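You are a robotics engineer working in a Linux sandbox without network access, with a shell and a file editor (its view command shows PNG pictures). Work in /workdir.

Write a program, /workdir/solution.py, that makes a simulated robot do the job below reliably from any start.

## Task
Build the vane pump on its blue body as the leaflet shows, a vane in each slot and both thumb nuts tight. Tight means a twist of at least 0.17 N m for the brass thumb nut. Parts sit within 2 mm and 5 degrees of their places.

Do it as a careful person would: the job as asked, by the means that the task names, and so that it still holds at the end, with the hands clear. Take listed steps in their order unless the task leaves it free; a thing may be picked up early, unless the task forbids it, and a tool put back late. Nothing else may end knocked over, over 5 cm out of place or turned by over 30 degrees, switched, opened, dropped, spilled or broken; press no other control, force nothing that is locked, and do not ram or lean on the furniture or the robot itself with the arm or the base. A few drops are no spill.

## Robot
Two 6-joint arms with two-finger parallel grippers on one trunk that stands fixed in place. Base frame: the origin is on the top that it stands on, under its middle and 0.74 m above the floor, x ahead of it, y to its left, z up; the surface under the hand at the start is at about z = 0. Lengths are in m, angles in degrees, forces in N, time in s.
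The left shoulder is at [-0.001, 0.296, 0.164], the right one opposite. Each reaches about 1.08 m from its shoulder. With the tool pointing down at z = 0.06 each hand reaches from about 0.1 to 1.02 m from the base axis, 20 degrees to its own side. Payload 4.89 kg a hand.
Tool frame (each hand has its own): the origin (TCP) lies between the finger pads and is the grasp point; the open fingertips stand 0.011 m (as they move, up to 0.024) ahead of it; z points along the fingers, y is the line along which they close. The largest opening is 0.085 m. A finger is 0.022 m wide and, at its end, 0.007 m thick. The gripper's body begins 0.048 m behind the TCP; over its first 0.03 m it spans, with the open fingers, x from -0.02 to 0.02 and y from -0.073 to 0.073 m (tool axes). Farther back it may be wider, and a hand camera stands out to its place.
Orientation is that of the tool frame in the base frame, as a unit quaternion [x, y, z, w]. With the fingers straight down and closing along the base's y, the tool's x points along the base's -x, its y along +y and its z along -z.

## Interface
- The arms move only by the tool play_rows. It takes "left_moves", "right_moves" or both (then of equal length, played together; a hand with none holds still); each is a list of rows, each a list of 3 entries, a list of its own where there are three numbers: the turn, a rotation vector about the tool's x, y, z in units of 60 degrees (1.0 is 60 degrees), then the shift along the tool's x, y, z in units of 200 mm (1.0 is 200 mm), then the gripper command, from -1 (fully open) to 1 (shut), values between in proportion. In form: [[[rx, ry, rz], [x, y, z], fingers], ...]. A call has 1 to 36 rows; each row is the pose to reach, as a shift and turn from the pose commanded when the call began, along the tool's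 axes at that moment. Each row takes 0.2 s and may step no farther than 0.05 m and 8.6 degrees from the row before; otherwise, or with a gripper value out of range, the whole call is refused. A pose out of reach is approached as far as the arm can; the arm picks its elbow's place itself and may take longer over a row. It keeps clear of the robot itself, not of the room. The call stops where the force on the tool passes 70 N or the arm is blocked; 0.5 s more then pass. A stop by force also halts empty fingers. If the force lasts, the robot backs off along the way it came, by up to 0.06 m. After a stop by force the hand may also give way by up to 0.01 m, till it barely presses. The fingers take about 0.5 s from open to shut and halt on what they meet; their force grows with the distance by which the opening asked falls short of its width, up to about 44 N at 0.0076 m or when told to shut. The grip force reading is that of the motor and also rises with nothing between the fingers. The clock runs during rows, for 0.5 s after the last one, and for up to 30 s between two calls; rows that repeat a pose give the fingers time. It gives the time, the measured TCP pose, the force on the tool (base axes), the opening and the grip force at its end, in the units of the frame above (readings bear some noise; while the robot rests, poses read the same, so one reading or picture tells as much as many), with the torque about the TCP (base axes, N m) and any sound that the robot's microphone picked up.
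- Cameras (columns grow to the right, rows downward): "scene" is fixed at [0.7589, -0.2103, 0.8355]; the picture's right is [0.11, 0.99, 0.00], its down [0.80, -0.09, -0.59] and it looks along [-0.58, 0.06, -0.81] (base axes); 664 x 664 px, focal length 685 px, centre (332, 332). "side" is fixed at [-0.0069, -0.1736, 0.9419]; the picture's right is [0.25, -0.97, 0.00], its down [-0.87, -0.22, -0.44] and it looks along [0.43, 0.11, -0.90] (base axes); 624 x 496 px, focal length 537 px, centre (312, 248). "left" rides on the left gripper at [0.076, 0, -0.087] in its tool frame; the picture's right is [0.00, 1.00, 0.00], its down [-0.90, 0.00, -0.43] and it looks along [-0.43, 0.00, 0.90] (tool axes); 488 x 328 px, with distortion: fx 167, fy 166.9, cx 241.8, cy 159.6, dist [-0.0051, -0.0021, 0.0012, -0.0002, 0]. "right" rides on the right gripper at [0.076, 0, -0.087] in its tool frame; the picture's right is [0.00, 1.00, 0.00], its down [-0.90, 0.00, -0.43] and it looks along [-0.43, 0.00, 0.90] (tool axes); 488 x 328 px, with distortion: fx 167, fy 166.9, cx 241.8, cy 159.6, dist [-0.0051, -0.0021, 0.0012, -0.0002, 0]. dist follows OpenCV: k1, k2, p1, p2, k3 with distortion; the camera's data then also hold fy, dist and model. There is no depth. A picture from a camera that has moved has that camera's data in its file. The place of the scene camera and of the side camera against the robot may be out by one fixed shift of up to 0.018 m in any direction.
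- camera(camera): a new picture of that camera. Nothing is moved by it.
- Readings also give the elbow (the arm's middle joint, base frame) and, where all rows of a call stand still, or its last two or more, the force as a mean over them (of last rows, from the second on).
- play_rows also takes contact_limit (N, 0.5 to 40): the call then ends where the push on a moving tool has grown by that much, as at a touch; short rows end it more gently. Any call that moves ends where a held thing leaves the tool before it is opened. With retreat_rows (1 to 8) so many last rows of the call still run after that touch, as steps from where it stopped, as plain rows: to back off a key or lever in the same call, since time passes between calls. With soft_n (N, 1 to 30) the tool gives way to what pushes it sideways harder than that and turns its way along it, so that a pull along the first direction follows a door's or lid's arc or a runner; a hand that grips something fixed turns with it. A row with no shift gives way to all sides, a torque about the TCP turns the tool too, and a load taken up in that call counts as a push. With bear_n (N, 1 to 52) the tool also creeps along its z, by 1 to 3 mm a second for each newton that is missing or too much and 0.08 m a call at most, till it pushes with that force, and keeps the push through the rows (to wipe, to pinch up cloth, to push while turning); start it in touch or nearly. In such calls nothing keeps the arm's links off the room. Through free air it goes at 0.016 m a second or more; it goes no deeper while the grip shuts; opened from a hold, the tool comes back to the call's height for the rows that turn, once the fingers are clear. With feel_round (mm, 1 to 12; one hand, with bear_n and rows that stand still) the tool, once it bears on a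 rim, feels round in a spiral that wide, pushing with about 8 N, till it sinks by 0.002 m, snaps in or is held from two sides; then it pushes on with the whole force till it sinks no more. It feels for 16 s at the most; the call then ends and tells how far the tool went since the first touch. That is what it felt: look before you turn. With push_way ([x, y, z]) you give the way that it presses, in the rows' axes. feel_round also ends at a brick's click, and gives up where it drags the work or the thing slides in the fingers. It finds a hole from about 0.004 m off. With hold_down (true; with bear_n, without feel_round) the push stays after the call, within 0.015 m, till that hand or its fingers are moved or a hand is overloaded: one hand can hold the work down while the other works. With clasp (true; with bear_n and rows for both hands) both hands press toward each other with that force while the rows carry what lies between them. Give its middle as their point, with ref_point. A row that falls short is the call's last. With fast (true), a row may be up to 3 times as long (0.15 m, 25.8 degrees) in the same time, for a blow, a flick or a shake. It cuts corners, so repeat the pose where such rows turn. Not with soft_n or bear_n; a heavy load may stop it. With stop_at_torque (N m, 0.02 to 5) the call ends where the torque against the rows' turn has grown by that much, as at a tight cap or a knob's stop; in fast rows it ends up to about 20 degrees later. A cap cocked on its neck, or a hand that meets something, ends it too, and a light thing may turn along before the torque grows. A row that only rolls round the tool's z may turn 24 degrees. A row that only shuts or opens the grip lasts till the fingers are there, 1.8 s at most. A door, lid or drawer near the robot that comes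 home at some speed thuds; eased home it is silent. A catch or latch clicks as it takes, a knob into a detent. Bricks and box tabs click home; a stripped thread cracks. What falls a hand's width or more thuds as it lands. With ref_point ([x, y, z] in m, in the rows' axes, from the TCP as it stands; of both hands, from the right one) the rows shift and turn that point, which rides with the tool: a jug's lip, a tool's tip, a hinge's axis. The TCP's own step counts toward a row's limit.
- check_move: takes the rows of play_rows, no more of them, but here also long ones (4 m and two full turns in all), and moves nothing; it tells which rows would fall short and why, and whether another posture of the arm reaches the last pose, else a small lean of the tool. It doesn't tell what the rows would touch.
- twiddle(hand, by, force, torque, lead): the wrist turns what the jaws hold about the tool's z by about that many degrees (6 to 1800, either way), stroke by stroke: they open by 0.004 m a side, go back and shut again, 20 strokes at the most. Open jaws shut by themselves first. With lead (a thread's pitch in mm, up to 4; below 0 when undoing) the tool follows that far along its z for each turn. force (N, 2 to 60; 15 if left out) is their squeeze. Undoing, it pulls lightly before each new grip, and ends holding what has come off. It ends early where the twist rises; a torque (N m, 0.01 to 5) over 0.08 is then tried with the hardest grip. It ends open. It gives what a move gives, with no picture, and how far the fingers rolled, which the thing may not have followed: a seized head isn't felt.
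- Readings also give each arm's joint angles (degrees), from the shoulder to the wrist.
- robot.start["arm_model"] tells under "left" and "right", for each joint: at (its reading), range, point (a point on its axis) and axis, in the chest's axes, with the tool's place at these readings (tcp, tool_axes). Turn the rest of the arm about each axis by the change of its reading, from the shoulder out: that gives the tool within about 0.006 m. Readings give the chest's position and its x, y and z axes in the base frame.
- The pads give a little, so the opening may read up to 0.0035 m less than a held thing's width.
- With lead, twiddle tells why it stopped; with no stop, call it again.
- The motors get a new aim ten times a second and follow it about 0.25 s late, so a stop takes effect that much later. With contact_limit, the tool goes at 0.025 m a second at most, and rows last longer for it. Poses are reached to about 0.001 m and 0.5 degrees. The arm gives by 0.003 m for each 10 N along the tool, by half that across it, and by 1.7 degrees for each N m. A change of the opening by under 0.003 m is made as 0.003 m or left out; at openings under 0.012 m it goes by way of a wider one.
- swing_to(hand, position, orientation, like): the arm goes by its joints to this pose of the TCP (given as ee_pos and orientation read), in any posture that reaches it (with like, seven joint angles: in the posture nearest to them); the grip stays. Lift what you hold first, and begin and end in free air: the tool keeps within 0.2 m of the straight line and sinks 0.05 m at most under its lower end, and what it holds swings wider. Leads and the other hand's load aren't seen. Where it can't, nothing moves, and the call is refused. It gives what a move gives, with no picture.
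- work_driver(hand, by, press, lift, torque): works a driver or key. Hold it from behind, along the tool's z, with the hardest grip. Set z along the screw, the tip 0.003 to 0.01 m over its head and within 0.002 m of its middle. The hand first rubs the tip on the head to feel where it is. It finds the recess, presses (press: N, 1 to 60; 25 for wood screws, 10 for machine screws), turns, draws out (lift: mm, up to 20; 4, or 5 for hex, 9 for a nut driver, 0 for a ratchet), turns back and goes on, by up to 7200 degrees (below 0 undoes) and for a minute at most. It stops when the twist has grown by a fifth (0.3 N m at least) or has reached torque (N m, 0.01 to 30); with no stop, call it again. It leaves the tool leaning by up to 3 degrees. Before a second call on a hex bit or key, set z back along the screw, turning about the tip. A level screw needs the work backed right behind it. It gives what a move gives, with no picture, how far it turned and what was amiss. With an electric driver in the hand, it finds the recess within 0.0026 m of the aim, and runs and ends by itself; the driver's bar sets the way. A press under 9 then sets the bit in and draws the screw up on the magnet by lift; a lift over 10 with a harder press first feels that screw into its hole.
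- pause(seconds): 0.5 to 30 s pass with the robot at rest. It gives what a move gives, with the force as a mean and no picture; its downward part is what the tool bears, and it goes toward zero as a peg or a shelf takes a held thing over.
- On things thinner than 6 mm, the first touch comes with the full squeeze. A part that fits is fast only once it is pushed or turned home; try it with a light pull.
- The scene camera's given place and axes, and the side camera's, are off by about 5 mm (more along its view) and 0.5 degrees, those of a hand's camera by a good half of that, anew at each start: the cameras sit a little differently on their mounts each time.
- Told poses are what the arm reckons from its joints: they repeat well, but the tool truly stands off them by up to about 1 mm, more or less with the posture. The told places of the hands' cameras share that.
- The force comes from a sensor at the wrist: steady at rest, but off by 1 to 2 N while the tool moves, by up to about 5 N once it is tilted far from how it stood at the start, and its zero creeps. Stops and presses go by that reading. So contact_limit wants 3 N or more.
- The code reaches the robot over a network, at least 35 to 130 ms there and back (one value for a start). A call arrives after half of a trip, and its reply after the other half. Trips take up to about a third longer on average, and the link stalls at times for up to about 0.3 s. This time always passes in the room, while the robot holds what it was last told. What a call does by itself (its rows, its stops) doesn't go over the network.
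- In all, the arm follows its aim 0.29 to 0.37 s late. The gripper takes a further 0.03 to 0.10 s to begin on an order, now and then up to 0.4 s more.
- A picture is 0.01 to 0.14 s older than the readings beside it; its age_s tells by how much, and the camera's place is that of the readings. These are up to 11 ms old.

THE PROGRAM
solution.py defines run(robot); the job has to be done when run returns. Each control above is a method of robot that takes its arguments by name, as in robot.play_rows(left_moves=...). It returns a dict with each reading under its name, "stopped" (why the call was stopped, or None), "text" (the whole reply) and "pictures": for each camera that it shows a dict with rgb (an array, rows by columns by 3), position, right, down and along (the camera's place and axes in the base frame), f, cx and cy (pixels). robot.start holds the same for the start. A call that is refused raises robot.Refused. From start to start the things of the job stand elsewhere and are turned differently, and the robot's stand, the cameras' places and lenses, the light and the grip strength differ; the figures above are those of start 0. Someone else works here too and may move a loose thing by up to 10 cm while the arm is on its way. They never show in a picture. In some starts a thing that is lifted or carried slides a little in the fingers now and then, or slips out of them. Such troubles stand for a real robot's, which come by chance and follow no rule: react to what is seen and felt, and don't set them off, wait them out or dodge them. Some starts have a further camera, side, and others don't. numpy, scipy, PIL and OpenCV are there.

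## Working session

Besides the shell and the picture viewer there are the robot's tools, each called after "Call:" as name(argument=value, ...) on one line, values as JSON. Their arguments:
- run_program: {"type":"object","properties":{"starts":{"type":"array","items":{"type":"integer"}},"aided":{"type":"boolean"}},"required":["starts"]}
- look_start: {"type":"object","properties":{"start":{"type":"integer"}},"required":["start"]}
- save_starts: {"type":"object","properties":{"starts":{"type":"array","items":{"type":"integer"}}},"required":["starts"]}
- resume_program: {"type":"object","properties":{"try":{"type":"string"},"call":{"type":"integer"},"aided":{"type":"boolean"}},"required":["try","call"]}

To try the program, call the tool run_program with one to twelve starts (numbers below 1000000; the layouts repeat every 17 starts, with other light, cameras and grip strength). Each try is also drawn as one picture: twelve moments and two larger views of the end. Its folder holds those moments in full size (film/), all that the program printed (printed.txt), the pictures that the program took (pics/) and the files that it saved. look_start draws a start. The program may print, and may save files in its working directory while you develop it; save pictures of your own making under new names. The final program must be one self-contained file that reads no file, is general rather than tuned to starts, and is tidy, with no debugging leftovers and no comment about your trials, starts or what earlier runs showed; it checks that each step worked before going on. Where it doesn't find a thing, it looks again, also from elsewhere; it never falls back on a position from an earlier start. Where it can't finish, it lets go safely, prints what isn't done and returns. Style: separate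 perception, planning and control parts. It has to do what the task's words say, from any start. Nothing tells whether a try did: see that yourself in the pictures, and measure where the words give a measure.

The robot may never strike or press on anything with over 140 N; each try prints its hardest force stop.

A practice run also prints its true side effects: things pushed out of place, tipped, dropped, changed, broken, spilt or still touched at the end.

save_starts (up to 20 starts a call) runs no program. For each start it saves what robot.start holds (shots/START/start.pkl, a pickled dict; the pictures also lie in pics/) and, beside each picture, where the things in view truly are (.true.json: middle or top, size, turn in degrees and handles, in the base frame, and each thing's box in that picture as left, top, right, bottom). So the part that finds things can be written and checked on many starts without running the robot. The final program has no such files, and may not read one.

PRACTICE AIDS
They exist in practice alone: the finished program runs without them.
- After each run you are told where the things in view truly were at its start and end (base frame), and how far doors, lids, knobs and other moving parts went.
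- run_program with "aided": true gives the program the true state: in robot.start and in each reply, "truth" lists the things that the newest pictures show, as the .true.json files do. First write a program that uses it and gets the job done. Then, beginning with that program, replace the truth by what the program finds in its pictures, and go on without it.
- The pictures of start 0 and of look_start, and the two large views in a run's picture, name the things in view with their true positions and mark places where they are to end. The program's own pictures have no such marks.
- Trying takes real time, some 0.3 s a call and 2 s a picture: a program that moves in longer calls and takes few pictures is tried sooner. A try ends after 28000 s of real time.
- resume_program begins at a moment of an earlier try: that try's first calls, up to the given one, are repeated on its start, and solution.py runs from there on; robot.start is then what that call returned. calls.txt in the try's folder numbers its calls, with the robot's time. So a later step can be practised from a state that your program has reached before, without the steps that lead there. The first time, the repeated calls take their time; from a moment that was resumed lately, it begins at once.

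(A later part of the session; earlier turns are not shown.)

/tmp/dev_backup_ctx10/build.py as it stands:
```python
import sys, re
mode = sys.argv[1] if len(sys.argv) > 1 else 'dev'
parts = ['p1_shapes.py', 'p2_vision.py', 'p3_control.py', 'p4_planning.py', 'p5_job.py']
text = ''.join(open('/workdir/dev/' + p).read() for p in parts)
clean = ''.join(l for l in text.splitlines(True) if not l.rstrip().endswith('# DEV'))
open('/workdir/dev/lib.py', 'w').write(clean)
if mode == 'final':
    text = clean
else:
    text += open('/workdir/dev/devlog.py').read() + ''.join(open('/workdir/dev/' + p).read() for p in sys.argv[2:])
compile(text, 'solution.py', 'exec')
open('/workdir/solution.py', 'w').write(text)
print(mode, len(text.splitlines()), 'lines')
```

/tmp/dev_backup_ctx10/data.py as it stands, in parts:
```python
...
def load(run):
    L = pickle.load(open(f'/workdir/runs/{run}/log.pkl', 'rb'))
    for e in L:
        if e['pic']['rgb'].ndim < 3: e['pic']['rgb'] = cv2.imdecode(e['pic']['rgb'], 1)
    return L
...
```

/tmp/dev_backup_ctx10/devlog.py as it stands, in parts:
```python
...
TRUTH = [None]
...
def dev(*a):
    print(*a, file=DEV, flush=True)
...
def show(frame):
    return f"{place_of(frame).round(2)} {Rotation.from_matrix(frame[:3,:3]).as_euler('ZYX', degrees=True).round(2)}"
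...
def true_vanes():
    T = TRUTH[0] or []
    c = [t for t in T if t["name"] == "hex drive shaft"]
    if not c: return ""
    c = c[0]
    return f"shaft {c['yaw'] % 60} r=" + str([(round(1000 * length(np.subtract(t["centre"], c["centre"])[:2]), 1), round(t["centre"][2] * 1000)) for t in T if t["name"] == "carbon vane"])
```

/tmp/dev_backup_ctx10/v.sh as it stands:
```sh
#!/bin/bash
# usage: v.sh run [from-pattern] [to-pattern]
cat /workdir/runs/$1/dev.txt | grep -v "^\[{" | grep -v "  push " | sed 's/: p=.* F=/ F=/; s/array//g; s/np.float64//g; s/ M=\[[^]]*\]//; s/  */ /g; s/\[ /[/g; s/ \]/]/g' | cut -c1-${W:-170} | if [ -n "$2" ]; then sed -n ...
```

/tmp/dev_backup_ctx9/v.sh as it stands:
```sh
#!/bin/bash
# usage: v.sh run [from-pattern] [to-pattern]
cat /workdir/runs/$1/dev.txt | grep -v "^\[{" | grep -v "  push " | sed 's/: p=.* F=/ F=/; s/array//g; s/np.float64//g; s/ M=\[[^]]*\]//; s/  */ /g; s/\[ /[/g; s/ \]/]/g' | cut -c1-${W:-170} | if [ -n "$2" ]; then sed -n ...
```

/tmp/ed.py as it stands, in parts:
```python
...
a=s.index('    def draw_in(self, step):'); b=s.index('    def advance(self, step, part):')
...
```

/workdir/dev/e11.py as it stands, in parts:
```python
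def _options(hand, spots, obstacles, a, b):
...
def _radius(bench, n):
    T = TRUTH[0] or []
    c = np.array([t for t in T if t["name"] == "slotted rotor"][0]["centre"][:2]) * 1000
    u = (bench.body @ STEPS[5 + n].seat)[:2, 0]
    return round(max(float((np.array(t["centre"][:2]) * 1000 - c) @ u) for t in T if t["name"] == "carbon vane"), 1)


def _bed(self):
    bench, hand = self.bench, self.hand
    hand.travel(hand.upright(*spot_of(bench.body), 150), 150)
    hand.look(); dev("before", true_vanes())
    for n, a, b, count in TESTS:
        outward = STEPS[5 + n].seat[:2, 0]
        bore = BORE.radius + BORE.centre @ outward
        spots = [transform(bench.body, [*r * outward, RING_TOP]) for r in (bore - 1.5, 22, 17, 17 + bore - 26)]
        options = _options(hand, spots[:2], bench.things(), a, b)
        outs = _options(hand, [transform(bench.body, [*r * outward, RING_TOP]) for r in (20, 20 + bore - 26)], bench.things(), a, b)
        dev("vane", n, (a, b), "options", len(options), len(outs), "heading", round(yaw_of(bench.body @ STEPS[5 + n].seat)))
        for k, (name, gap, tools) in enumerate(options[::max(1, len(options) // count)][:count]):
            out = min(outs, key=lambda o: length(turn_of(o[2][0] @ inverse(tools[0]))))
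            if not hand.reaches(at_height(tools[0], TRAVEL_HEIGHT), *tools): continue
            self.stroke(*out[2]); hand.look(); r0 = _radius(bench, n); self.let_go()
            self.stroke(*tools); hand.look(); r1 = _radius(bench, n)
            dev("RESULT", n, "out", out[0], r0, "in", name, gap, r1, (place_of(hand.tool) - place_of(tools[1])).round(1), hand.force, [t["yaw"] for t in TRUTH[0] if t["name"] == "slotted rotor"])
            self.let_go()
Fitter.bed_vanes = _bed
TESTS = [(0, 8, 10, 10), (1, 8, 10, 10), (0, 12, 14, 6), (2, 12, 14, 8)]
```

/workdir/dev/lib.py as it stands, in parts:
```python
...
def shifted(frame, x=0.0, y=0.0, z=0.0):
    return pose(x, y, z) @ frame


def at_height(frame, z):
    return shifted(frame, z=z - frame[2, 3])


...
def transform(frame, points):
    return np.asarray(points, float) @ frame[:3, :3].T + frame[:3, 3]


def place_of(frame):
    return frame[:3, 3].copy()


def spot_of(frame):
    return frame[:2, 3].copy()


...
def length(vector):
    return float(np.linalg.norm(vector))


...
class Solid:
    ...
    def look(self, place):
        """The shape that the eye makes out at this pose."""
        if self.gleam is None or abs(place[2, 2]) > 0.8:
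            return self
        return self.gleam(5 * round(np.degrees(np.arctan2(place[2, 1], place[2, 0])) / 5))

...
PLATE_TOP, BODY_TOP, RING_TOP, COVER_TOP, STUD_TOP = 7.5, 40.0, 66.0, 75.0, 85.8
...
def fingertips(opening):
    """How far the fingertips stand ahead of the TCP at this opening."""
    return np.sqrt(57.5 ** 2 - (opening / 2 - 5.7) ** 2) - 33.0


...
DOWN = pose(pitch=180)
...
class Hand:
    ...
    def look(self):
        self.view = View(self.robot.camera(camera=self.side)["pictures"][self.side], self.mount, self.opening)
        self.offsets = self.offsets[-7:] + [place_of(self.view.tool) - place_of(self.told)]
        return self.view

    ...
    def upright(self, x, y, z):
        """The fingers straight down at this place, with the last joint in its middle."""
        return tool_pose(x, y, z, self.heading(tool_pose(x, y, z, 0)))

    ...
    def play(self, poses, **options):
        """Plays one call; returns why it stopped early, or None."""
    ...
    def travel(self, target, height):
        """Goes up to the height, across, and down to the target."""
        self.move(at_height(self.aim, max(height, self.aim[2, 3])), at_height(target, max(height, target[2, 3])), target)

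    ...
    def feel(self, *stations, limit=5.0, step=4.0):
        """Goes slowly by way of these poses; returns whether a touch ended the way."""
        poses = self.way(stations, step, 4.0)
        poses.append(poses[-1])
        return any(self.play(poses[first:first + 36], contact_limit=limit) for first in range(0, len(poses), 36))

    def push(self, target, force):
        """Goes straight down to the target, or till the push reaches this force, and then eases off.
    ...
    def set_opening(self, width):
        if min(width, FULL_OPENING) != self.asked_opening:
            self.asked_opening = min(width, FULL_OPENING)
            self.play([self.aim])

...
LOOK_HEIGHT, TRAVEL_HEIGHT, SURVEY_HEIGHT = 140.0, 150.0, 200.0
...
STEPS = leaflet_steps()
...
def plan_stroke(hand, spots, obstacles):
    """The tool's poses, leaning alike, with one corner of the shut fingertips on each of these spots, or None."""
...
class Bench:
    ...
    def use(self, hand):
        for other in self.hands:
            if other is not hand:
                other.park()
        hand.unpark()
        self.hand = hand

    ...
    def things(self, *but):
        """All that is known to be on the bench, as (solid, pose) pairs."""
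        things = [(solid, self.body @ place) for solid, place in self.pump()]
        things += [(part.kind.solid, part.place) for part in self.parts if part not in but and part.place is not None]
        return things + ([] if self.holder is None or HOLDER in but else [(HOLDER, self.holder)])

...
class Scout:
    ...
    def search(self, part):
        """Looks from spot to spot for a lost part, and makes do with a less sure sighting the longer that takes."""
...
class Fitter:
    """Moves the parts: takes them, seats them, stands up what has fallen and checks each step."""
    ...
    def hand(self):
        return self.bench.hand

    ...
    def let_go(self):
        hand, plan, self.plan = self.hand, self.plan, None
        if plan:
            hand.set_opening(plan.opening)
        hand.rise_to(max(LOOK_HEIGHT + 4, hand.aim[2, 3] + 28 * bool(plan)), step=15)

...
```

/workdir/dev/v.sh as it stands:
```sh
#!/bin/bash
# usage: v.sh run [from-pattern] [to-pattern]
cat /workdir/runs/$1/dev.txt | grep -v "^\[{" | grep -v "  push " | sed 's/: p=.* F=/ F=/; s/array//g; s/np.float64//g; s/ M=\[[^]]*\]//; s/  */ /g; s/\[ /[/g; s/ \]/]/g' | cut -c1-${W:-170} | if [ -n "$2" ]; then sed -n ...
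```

Call:
run_program(starts=[60,62,65,68,69,71], aided=true)

```text
start 60: the program ran to its end; ended at 1429 s after 732 calls; force stops 0; side effects: none; picture: runs/044_start60/film.png
truly, at the start (base frame, m): pump dowel middle [0.266, -0.173, 0.029], turned 179.0 degrees; pump dowel middle [0.265, -0.269, 0.029], turned 179.0 degrees; hex drive shaft middle [0.266, -0.221, 0.053], turned -91.0 degrees; slotted rotor middle [0.226, 0.138, 0.013], turned -118.0 degrees; carbon vane middle [0.18, -0.172, 0.018], turned -91.0 degrees; carbon vane middle [0.18, -0.22, 0.018], turned -91.0 degrees; carbon vane middle [0.179, -0.268, 0.018], turned -91.0 degrees; carbon vane middle [0.218, -0.173, 0.018], turned -91.0 degrees; carbon vane middle [0.218, -0.221, 0.018], turned -91.0 degrees; carbon vane middle [0.217, -0.269, 0.018], turned -91.0 degrees; black cam ring middle [0.1, 0.117, 0.013], turned -12.0 degrees; pump cover middle [0.111, 0.285, 0.013], turned -63.0 degrees; brass thumb nut middle [0.346, -0.047, 0.011], turned 158.0 degrees; brass thumb nut middle [0.16, -0.008, 0.011], turned -107.0 degrees; change gear leaflet middle [0.539, -0.635, 0.133], turned -90.0 degrees; vane pump leaflet middle [0.551, -0.046, 0.133], turned -98.0 degrees
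truly, at the end (base frame, m): pump dowel middle [0.283, 0.021, 0.05], turned 179.0 degrees; pump dowel middle [0.203, -0.021, 0.05], turned 179.0 degrees; hex drive shaft middle [0.24, 0.005, 0.056], turned -90.0 degrees; slotted rotor middle [0.24, 0.004, 0.053], turned -90.0 degrees; carbon vane middle [0.24, 0.028, 0.053], turned -89.0 degrees; carbon vane middle [0.222, 0.015, 0.053], turned 150.0 degrees; carbon vane middle [0.222, -0.005, 0.053], turned 30.0 degrees; carbon vane middle [0.257, -0.005, 0.053], turned 150.0 degrees; carbon vane middle [0.256, 0.014, 0.053], turned -150.0 degrees; black cam ring middle [0.243, 0.005, 0.053], turned -90.0 degrees; pump cover middle [0.243, 0.005, 0.079], turned -90.0 degrees; brass thumb nut middle [0.256, -0.038, 0.086], turned 144.0 degrees; brass thumb nut middle [0.224, 0.048, 0.086], turned -60.0 degrees; vane holder middle [0.226, -0.221, 0.007], turned -91.0 degrees; vane pump leaflet middle [0.551, -0.046, 0.133], turned -98.0 degrees
vane 2: the vane 2 doesn't slide into its slot.
The pump is built and both thumb nuts are tight.

start 62: the program ran to its end; ended at 3972 s after 2083 calls; force stops 0; side effects: none; picture: runs/044_start62/film.png
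truly, at the start (base frame, m): pump dowel middle [0.283, -0.087, 0.029], turned 151.0 degrees; pump dowel middle [0.237, -0.171, 0.029], turned 151.0 degrees; hex drive shaft middle [0.26, -0.129, 0.053], turned -119.0 degrees; slotted rotor middle [0.367, 0.142, 0.013], turned -156.0 degrees; carbon vane middle [0.208, -0.045, 0.018], turned -119.0 degrees; carbon vane middle [0.185, -0.087, 0.018], turned -119.0 degrees; carbon vane middle [0.162, -0.129, 0.018], turned -119.0 degrees; carbon vane middle [0.241, -0.063, 0.018], turned -119.0 degrees; carbon vane middle [0.218, -0.105, 0.018], turned -119.0 degrees; carbon vane middle [0.195, -0.147, 0.018], turned -119.0 degrees; black cam ring middle [0.119, 0.168, 0.013], turned 132.0 degrees; pump cover middle [0.352, 0.403, 0.013], turned 62.0 degrees; brass thumb nut middle [0.44, -0.049, 0.011], turned 157.0 degrees; brass thumb nut middle [0.485, -0.109, 0.011], turned 158.0 degrees; vane pump leaflet middle [0.603, 0.184, 0.133], turned -91.0 degrees; bright steel gear middle [0.35, -0.34, 0.006], turned -91.0 degrees
truly, at the end (base frame, m): pump dowel middle [0.333, 0.071, 0.05], turned 180.0 degrees; pump dowel middle [0.253, 0.029, 0.05], turned 180.0 degrees; hex drive shaft middle [0.29, 0.055, 0.056], turned -90.0 degrees; slotted rotor middle [0.367, 0.142, 0.013], turned -156.0 degrees; carbon vane middle [0.208, -0.045, 0.018], turned -119.0 degrees; carbon vane middle [0.185, -0.087, 0.018], turned -119.0 degrees; carbon vane middle [0.162, -0.129, 0.018], turned -119.0 degrees; carbon vane middle [0.241, -0.063, 0.018], turned -119.0 degrees; carbon vane middle [0.218, -0.105, 0.018], turned -119.0 degrees; carbon vane middle [0.195, -0.147, 0.018], turned -119.0 degrees; black cam ring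 middle [0.041, 0.163, 0.013], turned 140.0 degrees; pump cover middle [0.352, 0.403, 0.013], turned 62.0 degrees; brass thumb nut middle [0.44, -0.049, 0.011], turned 157.0 degrees; brass thumb nut middle [0.485, -0.109, 0.011], turned 158.0 degrees; vane holder middle [0.225, -0.109, 0.007], turned -119.0 degrees
cam ring: the fingers met something beside the cam ring.
cam ring: the cam ring is out of reach.
cam ring: the cam ring is out of reach.
cam ring: the cam ring is out of reach.
cam ring: the cam ring is out of reach.
cam ring: the cam ring is out of reach.
cam ring: the cam ring is out of reach.
cam ring: the cam ring is out of reach.
cam ring: the cam ring is out of reach.
cam ring: the cam ring is out of reach.
cam ring: the cam ring is out of reach.
cam ring: the cam ring is out of reach.
cam ring: the cam ring is out of reach.
cam ring: the cam ring is out of reach.
cam ring: the cam ring is out of reach.
cam ring: the cam ring is out of reach.
cam ring: the cam ring is out of reach.
cam ring: the cam ring is out of reach.
cam ring: the cam ring is out of reach.
cam ring: the cam ring is out of reach.
cam ring: the cam ring is out of reach.
cam ring: the cam ring is out of reach.
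cam ring: the cam ring is out of reach.
cam ring: the cam ring is out of reach.
Stopped: the cam ring couldn't be fitted. Not done: cam ring, rotor, vane 1, vane 2, vane 3, vane 4, vane 5, vane 6, cover, thumb nut 1, thumb nut 2.

start 65: the program ran to its end; ended at 1468 s after 746 calls; force stops 0; side effects: none; picture: runs/044_start65/film.png
truly, at the start (base frame, m): pump dowel middle [0.251, -0.205, 0.029], turned -160.0 degrees; pump dowel middle [0.285, -0.295, 0.029], turned -160.0 degrees; hex drive shaft middle [0.268, -0.25, 0.053], turned -70.0 degrees; slotted rotor middle [0.085, 0.27, 0.013], turned -143.0 degrees; carbon vane middle [0.17, -0.235, 0.018], turned -70.0 degrees; carbon vane middle [0.187, -0.28, 0.018], turned -70.0 degrees; carbon vane middle [0.204, -0.325, 0.018], turned -70.0 degrees; carbon vane middle [0.206, -0.222, 0.018], turned -70.0 degrees; carbon vane middle [0.223, -0.267, 0.018], turned -70.0 degrees; carbon vane middle [0.24, -0.312, 0.018], turned -70.0 degrees; black cam ring middle [0.367, 0.307, 0.013], turned -48.0 degrees; pump cover middle [0.2, 0.105, 0.013], turned 103.0 degrees; brass thumb nut middle [0.174, -0.104, 0.011], turned 20.0 degrees; brass thumb nut middle [0.384, -0.302, 0.011], turned -62.0 degrees; change gear leaflet middle [0.589, -0.685, 0.133], turned -90.0 degrees; vane pump leaflet middle [0.564, -0.012, 0.133], turned -75.0 degrees
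truly, at the end (base frame, m): pump dowel middle [0.333, -0.029, 0.05], turned 150.0 degrees; pump dowel middle [0.253, -0.071, 0.05], turned -90.0 degrees; hex drive shaft middle [0.29, -0.045, 0.056], turned -31.0 degrees; slotted rotor middle [0.29, -0.046, 0.053], turned -151.0 degrees; carbon vane middle [0.29, -0.024, 0.053], turned -91.0 degrees; carbon vane middle [0.272, -0.035, 0.053], turned -31.0 degrees; carbon vane middle [0.272, -0.055, 0.053], turned 29.0 degrees; carbon vane middle [0.289, -0.065, 0.053], turned -91.0 degrees; carbon vane middle [0.306, -0.055, 0.053], turned -31.0 degrees; carbon vane middle [0.307, -0.036, 0.053], turned 29.0 degrees; black cam ring middle [0.292, -0.045, 0.053], turned -90.0 degrees; pump cover middle [0.293, -0.045, 0.079], turned -90.0 degrees; brass thumb nut middle [0.306, -0.088, 0.086], turned 3.0 degrees; brass thumb nut middle [0.274, -0.002, 0.086], turned -146.0 degrees; vane pump leaflet middle [0.564, -0.012, 0.133], turned -75.0 degrees; vane holder middle [0.23, -0.264, 0.007], turned -70.0 degrees
vane 4: the part slipped from the fingers.
The pump is built and both thumb nuts are tight.

start 68: the program ran to its end; ended at 1370 s after 715 calls; force stops 0; side effects: none; picture: runs/044_start68/film.png
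truly, at the start (base frame, m): pump dowel middle [0.374, -0.203, 0.029], turned 159.0 degrees; pump dowel middle [0.34, -0.293, 0.029], turned 159.0 degrees; hex drive shaft middle [0.357, -0.248, 0.053], turned -111.0 degrees; slotted rotor middle [0.313, 0.189, 0.013], turned 164.0 degrees; carbon vane middle [0.294, -0.173, 0.018], turned -111.0 degrees; carbon vane middle [0.277, -0.218, 0.018], turned -111.0 degrees; carbon vane middle [0.26, -0.263, 0.018], turned -111.0 degrees; carbon vane middle [0.329, -0.186, 0.018], turned -111.0 degrees; carbon vane middle [0.312, -0.231, 0.018], turned -111.0 degrees; carbon vane middle [0.295, -0.276, 0.018], turned -111.0 degrees; black cam ring middle [0.153, 0.052, 0.013], turned 166.0 degrees; pump cover middle [0.419, 0.072, 0.013], turned 28.0 degrees; brass thumb nut middle [0.299, 0.094, 0.011], turned -134.0 degrees; brass thumb nut middle [0.256, -0.362, 0.011], turned -28.0 degrees; vane pump leaflet middle [0.628, -0.084, 0.133], turned -89.0 degrees; bright steel gear middle [0.35, -0.44, 0.006], turned -91.0 degrees
truly, at the end (base frame, m): pump dowel middle [0.333, -0.029, 0.05], turned 150.0 degrees; pump dowel middle [0.253, -0.071, 0.05], turned 150.0 degrees; hex drive shaft middle [0.29, -0.045, 0.056], turned -90.0 degrees; slotted rotor middle [0.29, -0.045, 0.053], turned 150.0 degrees; carbon vane middle [0.29, -0.025, 0.053], turned -90.0 degrees; carbon vane middle [0.272, -0.036, 0.053], turned 151.0 degrees; carbon vane middle [0.273, -0.055, 0.053], turned -149.0 degrees; carbon vane middle [0.29, -0.065, 0.053], turned -89.0 degrees; carbon vane middle [0.307, -0.055, 0.053], turned 150.0 degrees; carbon vane middle [0.307, -0.035, 0.053], turned -149.0 degrees; black cam ring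 middle [0.293, -0.045, 0.053], turned -90.0 degrees; pump cover middle [0.293, -0.045, 0.079], turned -90.0 degrees; brass thumb nut middle [0.306, -0.088, 0.086], turned 180.0 degrees; brass thumb nut middle [0.274, -0.002, 0.086], turned -38.0 degrees; vane holder middle [0.32, -0.234, 0.007], turned -111.0 degrees; vane pump leaflet middle [0.628, -0.084, 0.133], turned -89.0 degrees
The pump is built and both thumb nuts are tight.

start 69: the program ran to its end; ended at 1377 s after 729 calls; force stops 0; side effects: none; picture: runs/044_start69/film.png
truly, at the start (base frame, m): pump dowel middle [0.357, -0.162, 0.029], turned 174.0 degrees; pump dowel middle [0.348, -0.257, 0.029], turned 174.0 degrees; hex drive shaft middle [0.353, -0.209, 0.053], turned -96.0 degrees; slotted rotor middle [0.181, 0.24, 0.013], turned 112.0 degrees; carbon vane middle [0.272, -0.153, 0.018], turned -96.0 degrees; carbon vane middle [0.267, -0.2, 0.018], turned -96.0 degrees; carbon vane middle [0.262, -0.248, 0.018], turned -96.0 degrees; carbon vane middle [0.31, -0.157, 0.018], turned -96.0 degrees; carbon vane middle [0.305, -0.204, 0.018], turned -96.0 degrees; carbon vane middle [0.3, -0.252, 0.018], turned -96.0 degrees; black cam ring middle [0.28, 0.082, 0.013], turned -87.0 degrees; pump cover middle [0.413, 0.153, 0.013], turned -105.0 degrees; brass thumb nut middle [0.243, -0.322, 0.011], turned -144.0 degrees; brass thumb nut middle [0.464, -0.133, 0.011], turned 158.0 degrees; vane pump leaflet middle [0.607, -0.061, 0.133], turned -88.0 degrees; vane holder middle [0.313, -0.205, 0.007], turned -96.0 degrees
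truly, at the end (base frame, m): pump dowel middle [0.333, -0.029, 0.05], turned 150.0 degrees; pump dowel middle [0.253, -0.071, 0.05], turned 150.0 degrees; hex drive shaft middle [0.29, -0.045, 0.056], turned -90.0 degrees; slotted rotor middle [0.29, -0.046, 0.053], turned 90.0 degrees; carbon vane middle [0.289, -0.025, 0.053], turned -90.0 degrees; carbon vane middle [0.272, -0.035, 0.053], turned 150.0 degrees; carbon vane middle [0.273, -0.055, 0.053], turned -150.0 degrees; carbon vane middle [0.29, -0.065, 0.053], turned -90.0 degrees; carbon vane middle [0.307, -0.055, 0.053], turned 150.0 degrees; carbon vane middle [0.307, -0.036, 0.053], turned -150.0 degrees; black cam ring middle [0.292, -0.045, 0.053], turned -90.0 degrees; pump cover middle [0.293, -0.045, 0.079], turned -90.0 degrees; brass thumb nut middle [0.306, -0.088, 0.086], turned -156.0 degrees; brass thumb nut middle [0.274, -0.002, 0.086], turned 87.0 degrees; vane holder middle [0.313, -0.205, 0.007], turned -96.0 degrees; vane pump leaflet middle [0.607, -0.061, 0.133], turned -88.0 degrees
The pump is built and both thumb nuts are tight.

start 71: the program ran to its end; ended at 2144 s after 1174 calls; force stops 0; side effects: none; picture: runs/044_start71/film.png
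truly, at the start (base frame, m): pump dowel middle [0.288, 0.358, 0.029], turned 157.0 degrees; pump dowel middle [0.251, 0.269, 0.029], turned 157.0 degrees; hex drive shaft middle [0.269, 0.314, 0.053], turned -113.0 degrees; slotted rotor middle [0.167, 0.891, 0.013], turned 115.0 degrees; carbon vane middle [0.209, 0.391, 0.018], turned -113.0 degrees; carbon vane middle [0.19, 0.347, 0.018], turned -113.0 degrees; carbon vane middle [0.172, 0.303, 0.018], turned -113.0 degrees; carbon vane middle [0.244, 0.377, 0.018], turned -113.0 degrees; carbon vane middle [0.225, 0.332, 0.018], turned -113.0 degrees; carbon vane middle [0.206, 0.288, 0.018], turned -113.0 degrees; black cam ring middle [0.05, 0.663, 0.013], turned 64.0 degrees; pump cover middle [0.376, 0.775, 0.013], turned -67.0 degrees; brass thumb nut middle [0.224, 0.653, 0.011], turned -42.0 degrees; brass thumb nut middle [0.374, 0.554, 0.011], turned -36.0 degrees; brown fiber gear middle [0.35, 0.07, 0.006], turned -88.0 degrees; bright steel gear middle [0.35, 0.16, 0.006], turned -91.0 degrees
truly, at the end (base frame, m): pump dowel middle [0.333, 0.57, 0.05], turned 180.0 degrees; pump dowel middle [0.253, 0.529, 0.05], turned -180.0 degrees; hex drive shaft middle [0.29, 0.555, 0.056], turned -30.0 degrees; slotted rotor middle [0.29, 0.554, 0.053], turned 90.0 degrees; carbon vane middle [0.307, 0.545, 0.053], turned 150.0 degrees; carbon vane middle [0.307, 0.564, 0.053], turned -150.0 degrees; carbon vane middle [0.29, 0.575, 0.053], turned -90.0 degrees; carbon vane middle [0.273, 0.564, 0.053], turned -30.0 degrees; carbon vane middle [0.273, 0.545, 0.053], turned -150.0 degrees; carbon vane middle [0.29, 0.535, 0.053], turned -90.0 degrees; black cam ring middle [0.292, 0.555, 0.053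], turned -90.0 degrees; pump cover middle [0.292, 0.555, 0.079], turned -90.0 degrees; brass thumb nut middle [0.306, 0.512, 0.086], turned -90.0 degrees; brass thumb nut middle [0.275, 0.598, 0.086], turned 12.0 degrees; vane holder middle [0.233, 0.329, 0.007], turned -113.0 degrees; vane pump leaflet middle [0.628, 0.604, 0.133], turned -88.0 degrees
vane 1: the part slipped from the fingers.
vane 1: the part slipped from the fingers.
solution.py:1948: UserWarning: Gimbal lock detected. Setting third angle to zero since it is not possible to uniquely determine all angles.
  plan = self.first_possible(part.place, lambda hand: relocations(
vane 6: the part slipped from the fingers.
vane 6: the part slipped from the fingers.
The pump is built and both thumb nuts are tight.
```

```bash
cd /workdir/dev && for s in 60 65; do echo "--- $s"; W=170 ./v.sh 044_start$s | awk '/== vane 6/{f=1} /== thumb nut 1/{f=0} f' | grep "on top\|dragged\|drawn\|TROUBLE\|== \|inspected\|pressed\|inserted" | sed 's/, 53)/)/g' ; done; echo; W=200 ./v.sh 044_start62 | awk '/== cam ring/{f=1} f' | head -32
```

```text
--- 60
== vane 6 
 738.9 l inserted foot [-0.4 -0.18 11.28] [-0.12 0.5 -0.05] F=[0. 0. 0.3] w=4.9 g=35.8 
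 758.6 l pressed, proud -0.66 F=[0.1 -0.5 0.6] w=0.0 g=31.1 
 inspected 78 [0.28 0.15 0.] [0.07 0. 0.] 0.71 23 T d=[0.2 -0.2 0.] yaw=-0 tilt=0
 777.5 l on top [-0.43721257 -0.34088259 -1.38970252] F=[0. 0.3 1.4] w=0.0 g=31.0 
 780.8 l dragged F=[0.8 -1.9 3.5] w=0.0 g=31.1 
 drawn [-0.31 -0.58 -2.19] shaft 30.0 r=[(23.0), (20.6), (20.6), (19.0), (22.0), (19.7)]
 797.7 l on top [-0.16273363 0.19901825 -1.50771512] F=[-0.4 0.2 3.6] w=0.0 g=31.4 
 800.3 l dragged F=[-2.6 1.8 3.8] w=0.0 g=31.9 ["stopped in row 4 (left hand): the force on the tool changed by as much as was asked; the commanded pose now lies on the r
 drawn [7.61 -3.55 -1.87] shaft 30.0 r=[(23.0), (20.6), (20.6), (19.0), (21.5), (19.7)]
 800.3 l TROUBLE the vane 2 doesn't slide into its slot F=[-2.6 1.8 3.8] w=0.0 g=31.9 ["stopped in row 4 (left hand): the force on the tool changed by as much as was aske
 817.8 l on top [0.08236914 -0.09856871 -1.86270793] F=[-0.8 1.6 4.] w=0.0 g=31.2 
 820.9 l dragged F=[-0.1 0.3 3.4] w=0.0 g=31.0 ["stopped in row 6 (left hand): the force on the tool changed by as much as was asked; the commanded pose now lies on the r
 drawn [4.14 1.68 -2.21] shaft 30.0 r=[(23.0), (20.6), (20.6), (19.0), (22.0), (19.7)]
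 837.0 l on top [0.14863656 0.00094958 -2.00576024] F=[-0.4 0.5 3.] w=0.0 g=31.5 
 839.5 l dragged F=[0.6 -3. 2.5] w=0.0 g=30.9 ["stopped in row 3 (left hand): the force on the tool changed by as much as was asked; the commanded pose now lies on the ro
 drawn [-0.6 5.88 -1.97] shaft 30.0 r=[(23.0), (20.6), (20.6), (19.0), (22.0), (18.9)]
 855.4 l on top [-0.0949909 -0.19628381 -1.45390836] F=[-0.1 0.1 1.2] w=0.0 g=31.5 
 858.6 l dragged F=[-0.4 -2.1 4.] w=0.0 g=31.8 
 drawn [-0.05 0.03 -2.11] shaft 30.0 r=[(23.0), (20.6), (20.6), (19.0), (22.0), (18.9)]
 875.6 l on top [-0.16378555 0.14298245 -1.55846789] F=[-0.1 0. 1.] w=0.0 g=31.6 
 878.8 l dragged F=[0.4 -0.5 0.] w=0.0 g=31.8 ["stopped in row 7 (left hand): the force on the tool changed by as much as was asked; the commanded pose now lies on the ro
 drawn [4.53 -1.97 -1.89] shaft 30.0 r=[(23.0), (19.7), (19.7), (19.0), (20.1), (19.7)]
 897.4 l on top [-0.05229887 0.06880297 -1.90125574] F=[-0.2 -0.4 0.9] w=0.0 g=31.6 
 900.6 l dragged F=[-0.4 0.6 4.1] w=0.0 g=30.8 ["stopped in row 6 (left hand): the force on the tool changed by as much as was asked; the commanded pose now lies on the r
 drawn [4.25 2.02 -2.02] shaft 30.0 r=[(23.0), (19.7), (19.7), (19.0), (20.1), (20.6)]
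 916.6 l on top [-0.24813457 -0.00936976 -1.93613709] F=[-0.4 0. 2.7] w=0.0 g=31.7 
 919.2 l dragged F=[1.1 -2.5 3.] w=0.0 g=31.9 ["stopped in row 4 (left hand): the force on the tool changed by as much as was asked; the commanded pose now lies on the ro
 drawn [-0.12 5.61 -2.17] shaft 30.0 r=[(24.0), (21.1), (20.1), (19.0), (19.2), (18.9)]
== cover 
 973.2 r inserted foot [-0.04 0.27 0.77] [0.39 0.06 0.1] F=[-1.6 0.6 1.9] w=28.1 g=38.4 ["stopped in row 16 (right hand): the force on the tool changed by as much as was 
 988.2 r pressed, proud 1.00 F=[-1.1 1.1 0.6] w=0.0 g=26.8 
 inspected 91 [-0.38 0.17 0.] [-0.16 0. 0.] 0.77 277 T d=[-0.9 -1.1 0.6] yaw=0 tilt=0
--- 65
== vane 6 
 810.8 l inserted foot [-0.54 0.5 11.84] [0.28 0.12 0.36] F=[-0.4 -0.6 1.5] w=4.8 g=36.1 
 831.0 l pressed, proud 0.35 F=[-0.3 -0.6 2.2] w=0.0 g=31.8 
 inspected 84 [0.24 0.12 0.] [0.08 0. 0.] 0.7 21 T d=[-1. 0.1 0.] yaw=0 tilt=0
 850.2 l on top [-0.30071626 0.03771987 -0.55793861] F=[-1. -0.2 1.4] w=0.0 g=26.4 
 853.4 l dragged F=[-0.7 -2. 4.5] w=0.0 g=26.3 
 drawn [0.2 -0.29 -1.19] shaft 30.0 r=[(21.0), (20.6), (20.6), (19.0), (20.1), (20.6)]
 869.9 l on top [-0.18808872 -0.15220302 -0.6882679] F=[-0.2 0. 1.9] w=0.0 g=26.2 
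 873.2 l dragged F=[-0.2 -0.6 1.8] w=0.0 g=25.9 ["stopped in row 7 (left hand): the force on the tool changed by as much as was asked; the commanded pose now lies on the 
 drawn [3.85 -2.33 -1.22] shaft 29.0 r=[(21.0), (20.6), (20.6), (19.0), (19.7), (19.7)]
 891.6 l on top [0.15516012 -0.18401245 -0.85031539] F=[-0.8 -0.4 1.8] w=0.0 g=26.3 
 894.8 l dragged F=[-0.9 -0.5 2.2] w=0.0 g=25.9 ["stopped in row 6 (left hand): the force on the tool changed by as much as was asked; the commanded pose now lies on the 
 drawn [5.11 2.71 -1.19] shaft 30.0 r=[(21.0), (19.7), (19.7), (20.0), (19.7), (21.5)]
 910.5 l on top [0.07934564 -0.47615049 -1.14247433] F=[-0.1 0.8 3.5] w=0.0 g=26.4 
 913.0 l dragged F=[-0.5 -2.4 3.9] w=0.0 g=26.3 ["stopped in row 3 (left hand): the force on the tool changed by as much as was asked; the commanded pose now lies on the 
 drawn [0.16 6.32 -1.17] shaft 30.0 r=[(21.0), (19.7), (19.7), (20.0), (19.7), (20.6)]
 928.5 l on top [0.0841726 -0.33201227 -0.56958785] F=[-1. -0.2 2.2] w=0.0 g=26.3 
 931.6 l dragged F=[-1.1 -2.1 5.6] w=0.0 g=25.7 
 drawn [0.68 -0.72 -1.25] shaft 30.0 r=[(21.0), (20.6), (20.6), (19.0), (18.9), (19.7)]
 948.1 l on top [0.24491744 -0.44560307 -0.89325009] F=[-0.4 -0.5 4.3] w=0.0 g=25.3 
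 951.4 l dragged F=[-0.4 -0.2 2.5] w=0.0 g=26.1 ["stopped in row 7 (left hand): the force on the tool changed by as much as was asked; the commanded pose now lies on the 
 drawn [3.91 -2.34 -0.93] shaft 29.0 r=[(21.0), (19.7), (19.7), (19.0), (20.6), (20.6)]
 969.7 l on top [0.33497445 0.0882696 -0.7658747] F=[-1. -0.5 2.] w=0.0 g=25.9 
 972.9 l dragged F=[-0.7 -1. 1.7] w=0.0 g=25.9 ["stopped in row 6 (left hand): the force on the tool changed by as much as was asked; the commanded pose now lies on the r
 drawn [4.92 2.56 -1.04] shaft 29.0 r=[(21.0), (19.7), (19.7), (20.0), (19.7), (20.6)]
 989.9 l on top [0.05871647 -0.41876209 -1.16792176] F=[0.6 -0.9 1.5] w=0.0 g=25.9 
 992.5 l dragged F=[0.2 -2.8 4.1] w=0.0 g=26.1 ["stopped in row 3 (left hand): the force on the tool changed by as much as was asked; the commanded pose now lies on the r
 drawn [0.04 6.17 -1.1] shaft 29.0 r=[(21.0), (19.7), (19.7), (20.0), (19.7), (20.1)]
== cover 
 1027.5 l inserted foot [0.25 -0.08 0.77] [0.09 -0.15 -0.17] F=[-1.2 0.2 1.4] w=28.1 g=38.6 ["stopped in row 16 (left hand): the force on the tool changed by as much as w
 1049.8 l pressed, proud 0.01 F=[-0.6 -0.5 1.8] w=0.0 g=29.8 
 inspected 97 [0.41 0.03 0.] [-0.08 0. 0.] 0.72 290 T d=[-0.2 -0. 0.6] yaw=0 tilt=0

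== cam ring 
 plan right grasp [0. 0. 25.15] [-25. 0. 0.] w 80.0 goal [290.8 55.14 40.] [-89.93 0. 0.] drop 0 leans 0 0
 located 39 [121.57 170.2 0.] [132. 0. 0.] 0.79 441 T d=[-0.5 -0.4 0.] yaw=-0 tilt=0
 located 40 [121.59 170.22 0.] [132. 0. 0.] 0.44 857 T d=[-78.6 -5.4 0.] yaw=8 tilt=0
 393.7 r touched [0.60283877 0.35409035 12.09105104] F=[1. 0. 1.8] w=85.1 g=0.6 ["stopped in row 7 (right hand): the force on the tool changed by as much as was asked; the commanded pose now lies on t
 393.7 r TROUBLE the fingers met something beside the cam ring F=[1. 0. 1.8] w=85.1 g=0.6 ["stopped in row 7 (right hand): the force on the tool changed by as much as was asked; the commanded pose now
== cam ring recover
 stock [122. 170.] [41, 42, 43]
 last cam ring [123. 172.] 0.02 1353
 fits cam ring [41, 42, 43] [([44, 165, 13], 0, 0.75, 1220), ([44, 165, 13], 1, 0.71, 1224), ([43, 165, 13], 0, 0.42, 1235), ([44, 165, 13], 0, 0.39, 1231)] T [([41, 163, 13], 0)]
 fits cam ring [44, 45] [([44, 165, 13], 0, 0.66, 809), ([44, 165, 13], 0, 0.65, 811), ([44, 165, 14], 1, 0.63, 808), ([44, 165, 14], 1, 0.62, 808)] T [([41, 163, 13], 0)]
 => [44.01 165.24 0.29] [139.84 -0.23 0.01] 0.75 T d=[-1.3 -0.1 -0.3] yaw=0 tilt=0
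 pinches {'left': 0, 'right': 0} spots 8
 pinches {'left': 0, 'right': 0} spots 8
 434.3 r TROUBLE the cam ring is out of reach F=[0.1 -0.3 -0.3] w=85.1 g=0.0 
== cam ring recover
 stock [44. 165.] [46, 47]
 last cam ring [44. 165.] 0.76 904
 pinches {'left': 0, 'right': 0} spots 8
 pinches {'left': 0, 'right': 0} spots 8
 444.7 r TROUBLE the cam ring is out of reach F=[0.3 -0.5 0.4] w=85.1 g=0.0 
== cam ring recover
 stock [44. 165.] [48, 49]
 last cam ring [44. 165.] 0.77 904
 pinches {'left': 0, 'right': 0} spots 8
 pinches {'left': 0, 'right': 0} spots 8
 451.6 r TROUBLE the cam ring is out of reach F=[0.1 -0.5 0.1] w=85.1 g=0.0 
== cam ring recover
 stock [44. 165.] [50, 51]
 last cam ring [44. 165.] 0.79 905
 fits cam ring [50, 51] [([44, 165, 13], 0, 0.54, 904), ([44, 165, 13], 1, 0.5, 904), ([44, 165, 13], 0, 0.19, 902), ([44, 165, 13], 0, 0.19, 901)] T [([41, 163, 13], 0)]
 fits cam ring [52, 53] [([44, 165, 13], 0, 0.44, 808), ([44, 165, 13], 0, 0.43, 810), ([44, 165, 14], 1, 0.39, 807), ([44, 165, 14], 1, 0.39, 808)] T [([41, 163, 13], 0)]
```

```bash
cd /workdir/dev && cat data.py | head -30; python - <<'EOF'
import pickle,cv2,numpy as np
L=pickle.load(open('/workdir/runs/044_start60/log.pkl','rb'))
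ims=[]
for i in (78,79,80,81,82,86):
    e=L[i]; im=cv2.imdecode(e['pic']['rgb'],1)[...,::-1]
    c=im[110:290,152:332] if i>78 else im[70:190,182:302]
    ims.append(cv2.resize(c,(480,480),interpolation=cv2.INTER_CUBIC))
    p=e['pic']; r=np.array(p['right']); 
    print(i,np.round(np.array(p['position'])*1000,1),round(np.degrees(np.arctan2(-r[0],r[1]))),[(np.round(np.array(t['centre'][:2])*1000).tolist(),t['yaw'],t['tilt']) for t in e['truth'] if t['name'] in('carbon vane','slotted rotor')][:2])
cv2.imwrite('/tmp/a.png',np.vstack([np.hstack(ims[:3]),np.hstack(ims[3:])]))
EOF
```

```text
import sys, pickle, glob, cv2, numpy as np
sys.path.insert(0, '/workdir/dev')
def load(run):
    L = pickle.load(open(f'/workdir/runs/{run}/log.pkl', 'rb'))
    for e in L:
        if e['pic']['rgb'].ndim < 3: e['pic']['rgb'] = cv2.imdecode(e['pic']['rgb'], 1)
    return L
SURVEY = {0: '018_start0', **{s: f'019_start{s}' for s in range(1, 9)}, **{s: f'020_start{s}' for s in range(9, 17)}}
78 [178.1  57.7 230.5] -60 [([240.0, 5.0], -90.0, 0), ([239.0, 28.0], -89.0, 0)]
79 [271.5  56.9 164.1] -106 [([240.0, 5.0], -90.0, 0), ([239.0, 28.0], -89.0, 0)]
80 [218.7  56.  164.9] -46 [([240.0, 5.0], -90.0, 0), ([239.0, 28.0], -89.0, 0)]
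81 [309.2  73.3 185.1] -119 [([239.0, 5.0], -90.0, 0), ([239.0, 28.0], -89.0, 0)]
82 [245.  105.4 185.3] -106 [([239.0, 5.0], -90.0, 0), ([239.0, 28.0], -89.0, 0)]
86 [245.6 105.7 184.7] -106 [([240.0, 4.0], -90.0, 0), ([240.0, 28.0], -89.0, 0)]
```

View /tmp/a.png

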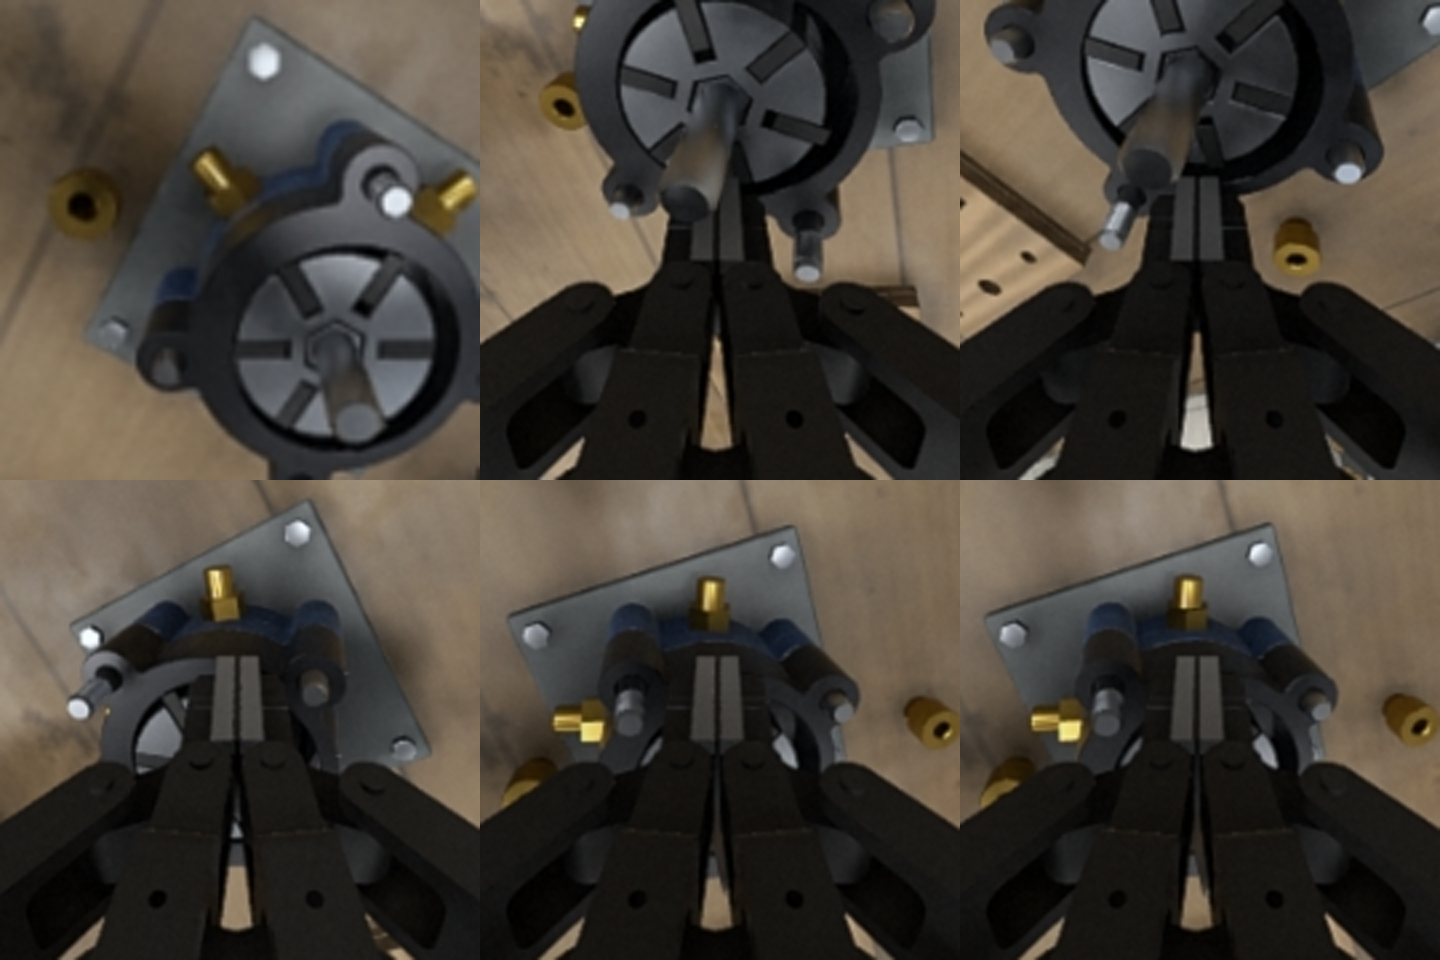

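```bash
cd /workdir/dev && cat slides.py; python - <<'EOF'
import re,glob,numpy as np
rows=[]
for f in sorted(glob.glob('/workdir/runs/0[2-4]*_start*/dev.txt')):
    step=None; seq=[]
    for l in open(f):
        if l.startswith('=='): step=' '.join(l.split()[1:3]); seq=[]
        if ' shut' in l: seq=[]
        if 'in hand' in l:
            m=re.search(r'T d=\[(.*?)\] yaw=(\S+) tilt=(\d+)',l)
            if m:
                seq.append((np.array(list(map(float,m[1].split()))),int(m[3])))
                if len(seq)==2: rows.append((f.split('/')[-2],step,seq[1][0]-seq[0][0],seq[0][1],seq[1][1]))
print(len(rows))
for r in rows:
    if abs(r[2][2])>1.1 or np.hypot(*r[2][:2])>2.2 or min(r[4],180-r[4])>2: print(r)
EOF
grep -h "slipped" /workdir/runs/0[2-4]*/printed.txt | sed 's/ [0-9]:/:/' | sort | uniq -c
```

```text
import sys,re,glob
for d in sorted(glob.glob('/workdir/runs/'+sys.argv[1]+'*')):
    out=[];step=None;first=None
    for l in open(d+'/dev.txt'):
        if l.startswith('=='): step=l[3:].strip(); first=None
        m=re.search(r'in hand (\d+) \[(.*?)\] \[(.*?)\] (\S+) (\d+) T d=\[(.*?)\] yaw=(\S+) tilt=(\d+)',l)
        if m:
            v=[float(x) for x in m[6].split()]
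            if first is None: first=v; continue
            dz=v[2]-first[2]; dxy=((v[0]-first[0])**2+(v[1]-first[1])**2)**.5
            if abs(dz)>1.2 or dxy>2.2 or int(m[8])>2: out.append(f"{step} pic{m[1]} d={[round(a-b,1) for a,b in zip(v,first)]} tilt={m[8]} fit={re.sub(' +',' ',m[2])}|{re.sub(' +',' ',m[3])} {m[4]}")
    print(d[-11:], *out, sep='\n   ')
518
('030_start1', 'vane 6', array([-0.1, -0.7, -2.1]), 1, 0)
('032_start23', 'vane 1', array([-1.8,  6.1,  0.4]), 67, 67)
('032_start28', 'vane 5', array([-1.2, -0.3, -1.8]), 1, 0)
('032_start30', 'shaft recover', array([ 0. ,  0.8, -2.2]), 0, 1)
('033_start34', 'cover recover', array([ 0. ,  0.1, -2.3]), 0, 0)
('033_start40', 'rotor recover', array([ 0.4, -2.5, -0.4]), 9, 8)
('033_start46', 'vane 4', array([-0.4, -0.1, -1.9]), 0, 0)
('033_start46', 'vane 6', array([-0.8,  0.1, -1.2]), 180, 179)
('037_start49', 'vane 2', array([-0.2, -0.5, -1.5]), 1, 0)
('037_start50', 'cam ring', array([-0.5,  2.1, -4.6]), 0, 1)
('037_start50', 'vane 2', array([ 0.4, -0.8, -2.3]), 0, 0)
('037_start56', 'vane 1', array([-0.5,  0.6, -2.5]), 0, 1)
('037_start56', 'vane 6', array([ 0.1, -2.3, -0.3]), 178, 179)
('037_start59', 'cam ring', array([0.8, 2.2, 0.6]), 0, 0)
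('044_start60', 'vane 2', array([-0.6,  0.2, -1.2]), 0, 0)
('044_start71', 'vane 6', array([ 0.4,  0.7, -1.7]), 0, 0)
      2 cam ring: the part slipped from the fingers.
      1 cover: the part slipped from the fingers.
      7 shaft: the part slipped from the fingers.
      6 thumb nut: the part slipped from the fingers.
     21 vane: the part slipped from the fingers.
```

```bash
cd /workdir/dev && awk '$2>757 && $2<764' /workdir/runs/044_start60/calls.txt; cp e10.py e10a.py; echo "DONE, TRAIL, BODY_AT = 11, (420., 5.), pose(240, 5, 0, -90)" >> e10a.py; python - <<'EOF'
s=open('e11.py').read()
s=s[:s.index('def _bed(self):')]+'''def _bed(self):
    bench = self.bench
    bench.use(bench.hands[0]); hand = self.hand
    hand.travel(hand.upright(*spot_of(bench.body), 150), 150)
    hand.look(); dev("before", true_vanes())
    for n, r0, r1, pick in TESTS:
        outward = STEPS[5 + n].seat[:2, 0]
        spots = [transform(bench.body, [*r * outward, RING_TOP]) for r in (r0, r1)]
        options = _options(hand, spots, bench.things(), 8, 10)
        u = (bench.body @ STEPS[5 + n].seat)[:3, 0]
        def lead(o):
            v = transform(o[2][0], [0, 0, fingertips(0)]) - spots[0]
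            return round(float(np.degrees(np.arccos(-v[:2] @ u[:2] / length(v[:2])))))
        dev("vane", n, [(o[0], o[1], lead(o)) for o in options])
        if pick is None:
            first, last = plan_stroke(hand, spots, bench.things())
        else:
            first, last = min(options, key=lambda o: abs(lead(o) - pick))[2]
        dev("lead", lead((0, 0, [first])), show(first @ DOWN))
        hand.set_opening(0)
        hand.travel(at_height(first, LOOK_HEIGHT + 4), TRAVEL_HEIGHT)
        hand.feel(shifted(first, z=6), limit=5)
        hand.push(shifted(first, z=-5), 2.5)
        pressing = shifted(hand.aim, z=-1.2)
        hand.play([pressing] * 3)
        rest = hand.force
        for d in np.arange(0, r0 - r1 + 0.1, 1.5):
            hand.play([shifted(pressing, *(-d * u))] * 3)
            hand.look()
            t = max((t for t in TRUTH[0] if t["name"] == "carbon vane"), key=lambda t: np.array(t["centre"]) @ u)
            m = place_of(hand.tool) - place_of(first)
            dev("RESULT", n, d, "r", round(r0 + m @ u, 1), "side", round(m @ np.cross([0, 0, 1], u), 1), "z", round(m[2], 2), "F", round(hand.force @ u, 1), hand.force[2], "vane", _radius(bench, n), t["tilt"], t["yaw"], t["foot_top_z"])
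            if abs(hand.force @ u) > 14: break
        self.let_go()
        hand.look(); dev("after", true_vanes())
Fitter.bed_vanes = _bed
TESTS = [(3, 29.9, 22, None), (3, 28, 21, 0), (3, 28, 21, 90), (1, 32.8, 22, None), (1, 28, 21, 60)]
'''
open('e11.py','w').write(s)
EOF
python build.py dev e10a.py e11.py
```

```text
490 757.3 s play_rows
491 758.6 s play_rows
492 760.0 s play_rows
493 761.3 s play_rows
494 761.3 s camera
495 762.0 s check_move
496 763.3 s play_rows
dev 2367 lines
```

Call:
resume_program(try="044_start60", call=494, aided=true)

```text
start 60: the program ran to its end; ended at 1007 s after 179 calls; force stops 0; side effects: none; picture: runs/045_start60/film.png
truly, at the start (base frame, m): pump dowel middle [0.266, -0.173, 0.029], turned 179.0 degrees; pump dowel middle [0.265, -0.269, 0.029], turned 179.0 degrees; hex drive shaft middle [0.266, -0.221, 0.053], turned -91.0 degrees; slotted rotor middle [0.226, 0.138, 0.013], turned -118.0 degrees; carbon vane middle [0.18, -0.172, 0.018], turned -91.0 degrees; carbon vane middle [0.18, -0.22, 0.018], turned -91.0 degrees; carbon vane middle [0.179, -0.268, 0.018], turned -91.0 degrees; carbon vane middle [0.218, -0.173, 0.018], turned -91.0 degrees; carbon vane middle [0.218, -0.221, 0.018], turned -91.0 degrees; carbon vane middle [0.217, -0.269, 0.018], turned -91.0 degrees; black cam ring middle [0.1, 0.117, 0.013], turned -12.0 degrees; pump cover middle [0.111, 0.285, 0.013], turned -63.0 degrees; brass thumb nut middle [0.346, -0.047, 0.011], turned 158.0 degrees; brass thumb nut middle [0.16, -0.008, 0.011], turned -107.0 degrees; change gear leaflet middle [0.539, -0.635, 0.133], turned -90.0 degrees; vane pump leaflet middle [0.551, -0.046, 0.133], turned -98.0 degrees
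truly, at the end (base frame, m): pump dowel middle [0.283, 0.021, 0.05], turned 179.0 degrees; pump dowel middle [0.203, -0.021, 0.05], turned 179.0 degrees; hex drive shaft middle [0.239, 0.005, 0.056], turned -90.0 degrees; slotted rotor middle [0.239, 0.005, 0.053], turned -90.0 degrees; carbon vane middle [0.239, 0.025, 0.053], turned -90.0 degrees; carbon vane middle [0.222, 0.015, 0.053], turned 150.0 degrees; carbon vane middle [0.222, -0.005, 0.053], turned 30.0 degrees; carbon vane middle [0.24, -0.015, 0.053], turned -90.0 degrees; carbon vane middle [0.256, -0.004, 0.053], turned 150.0 degrees; carbon vane middle [0.257, 0.015, 0.053], turned -150.0 degrees; black cam ring middle [0.242, 0.005, 0.053], turned -90.0 degrees; pump cover middle [0.111, 0.285, 0.013], turned -63.0 degrees; brass thumb nut middle [0.346, -0.047, 0.011], turned 158.0 degrees; brass thumb nut middle [0.16, -0.008, 0.011], turned -107.0 degrees; vane pump leaflet middle [0.551, -0.046, 0.133], turned -98.0 degrees; vane holder middle [0.226, -0.221, 0.007], turned -91.0 degrees
fitted
```

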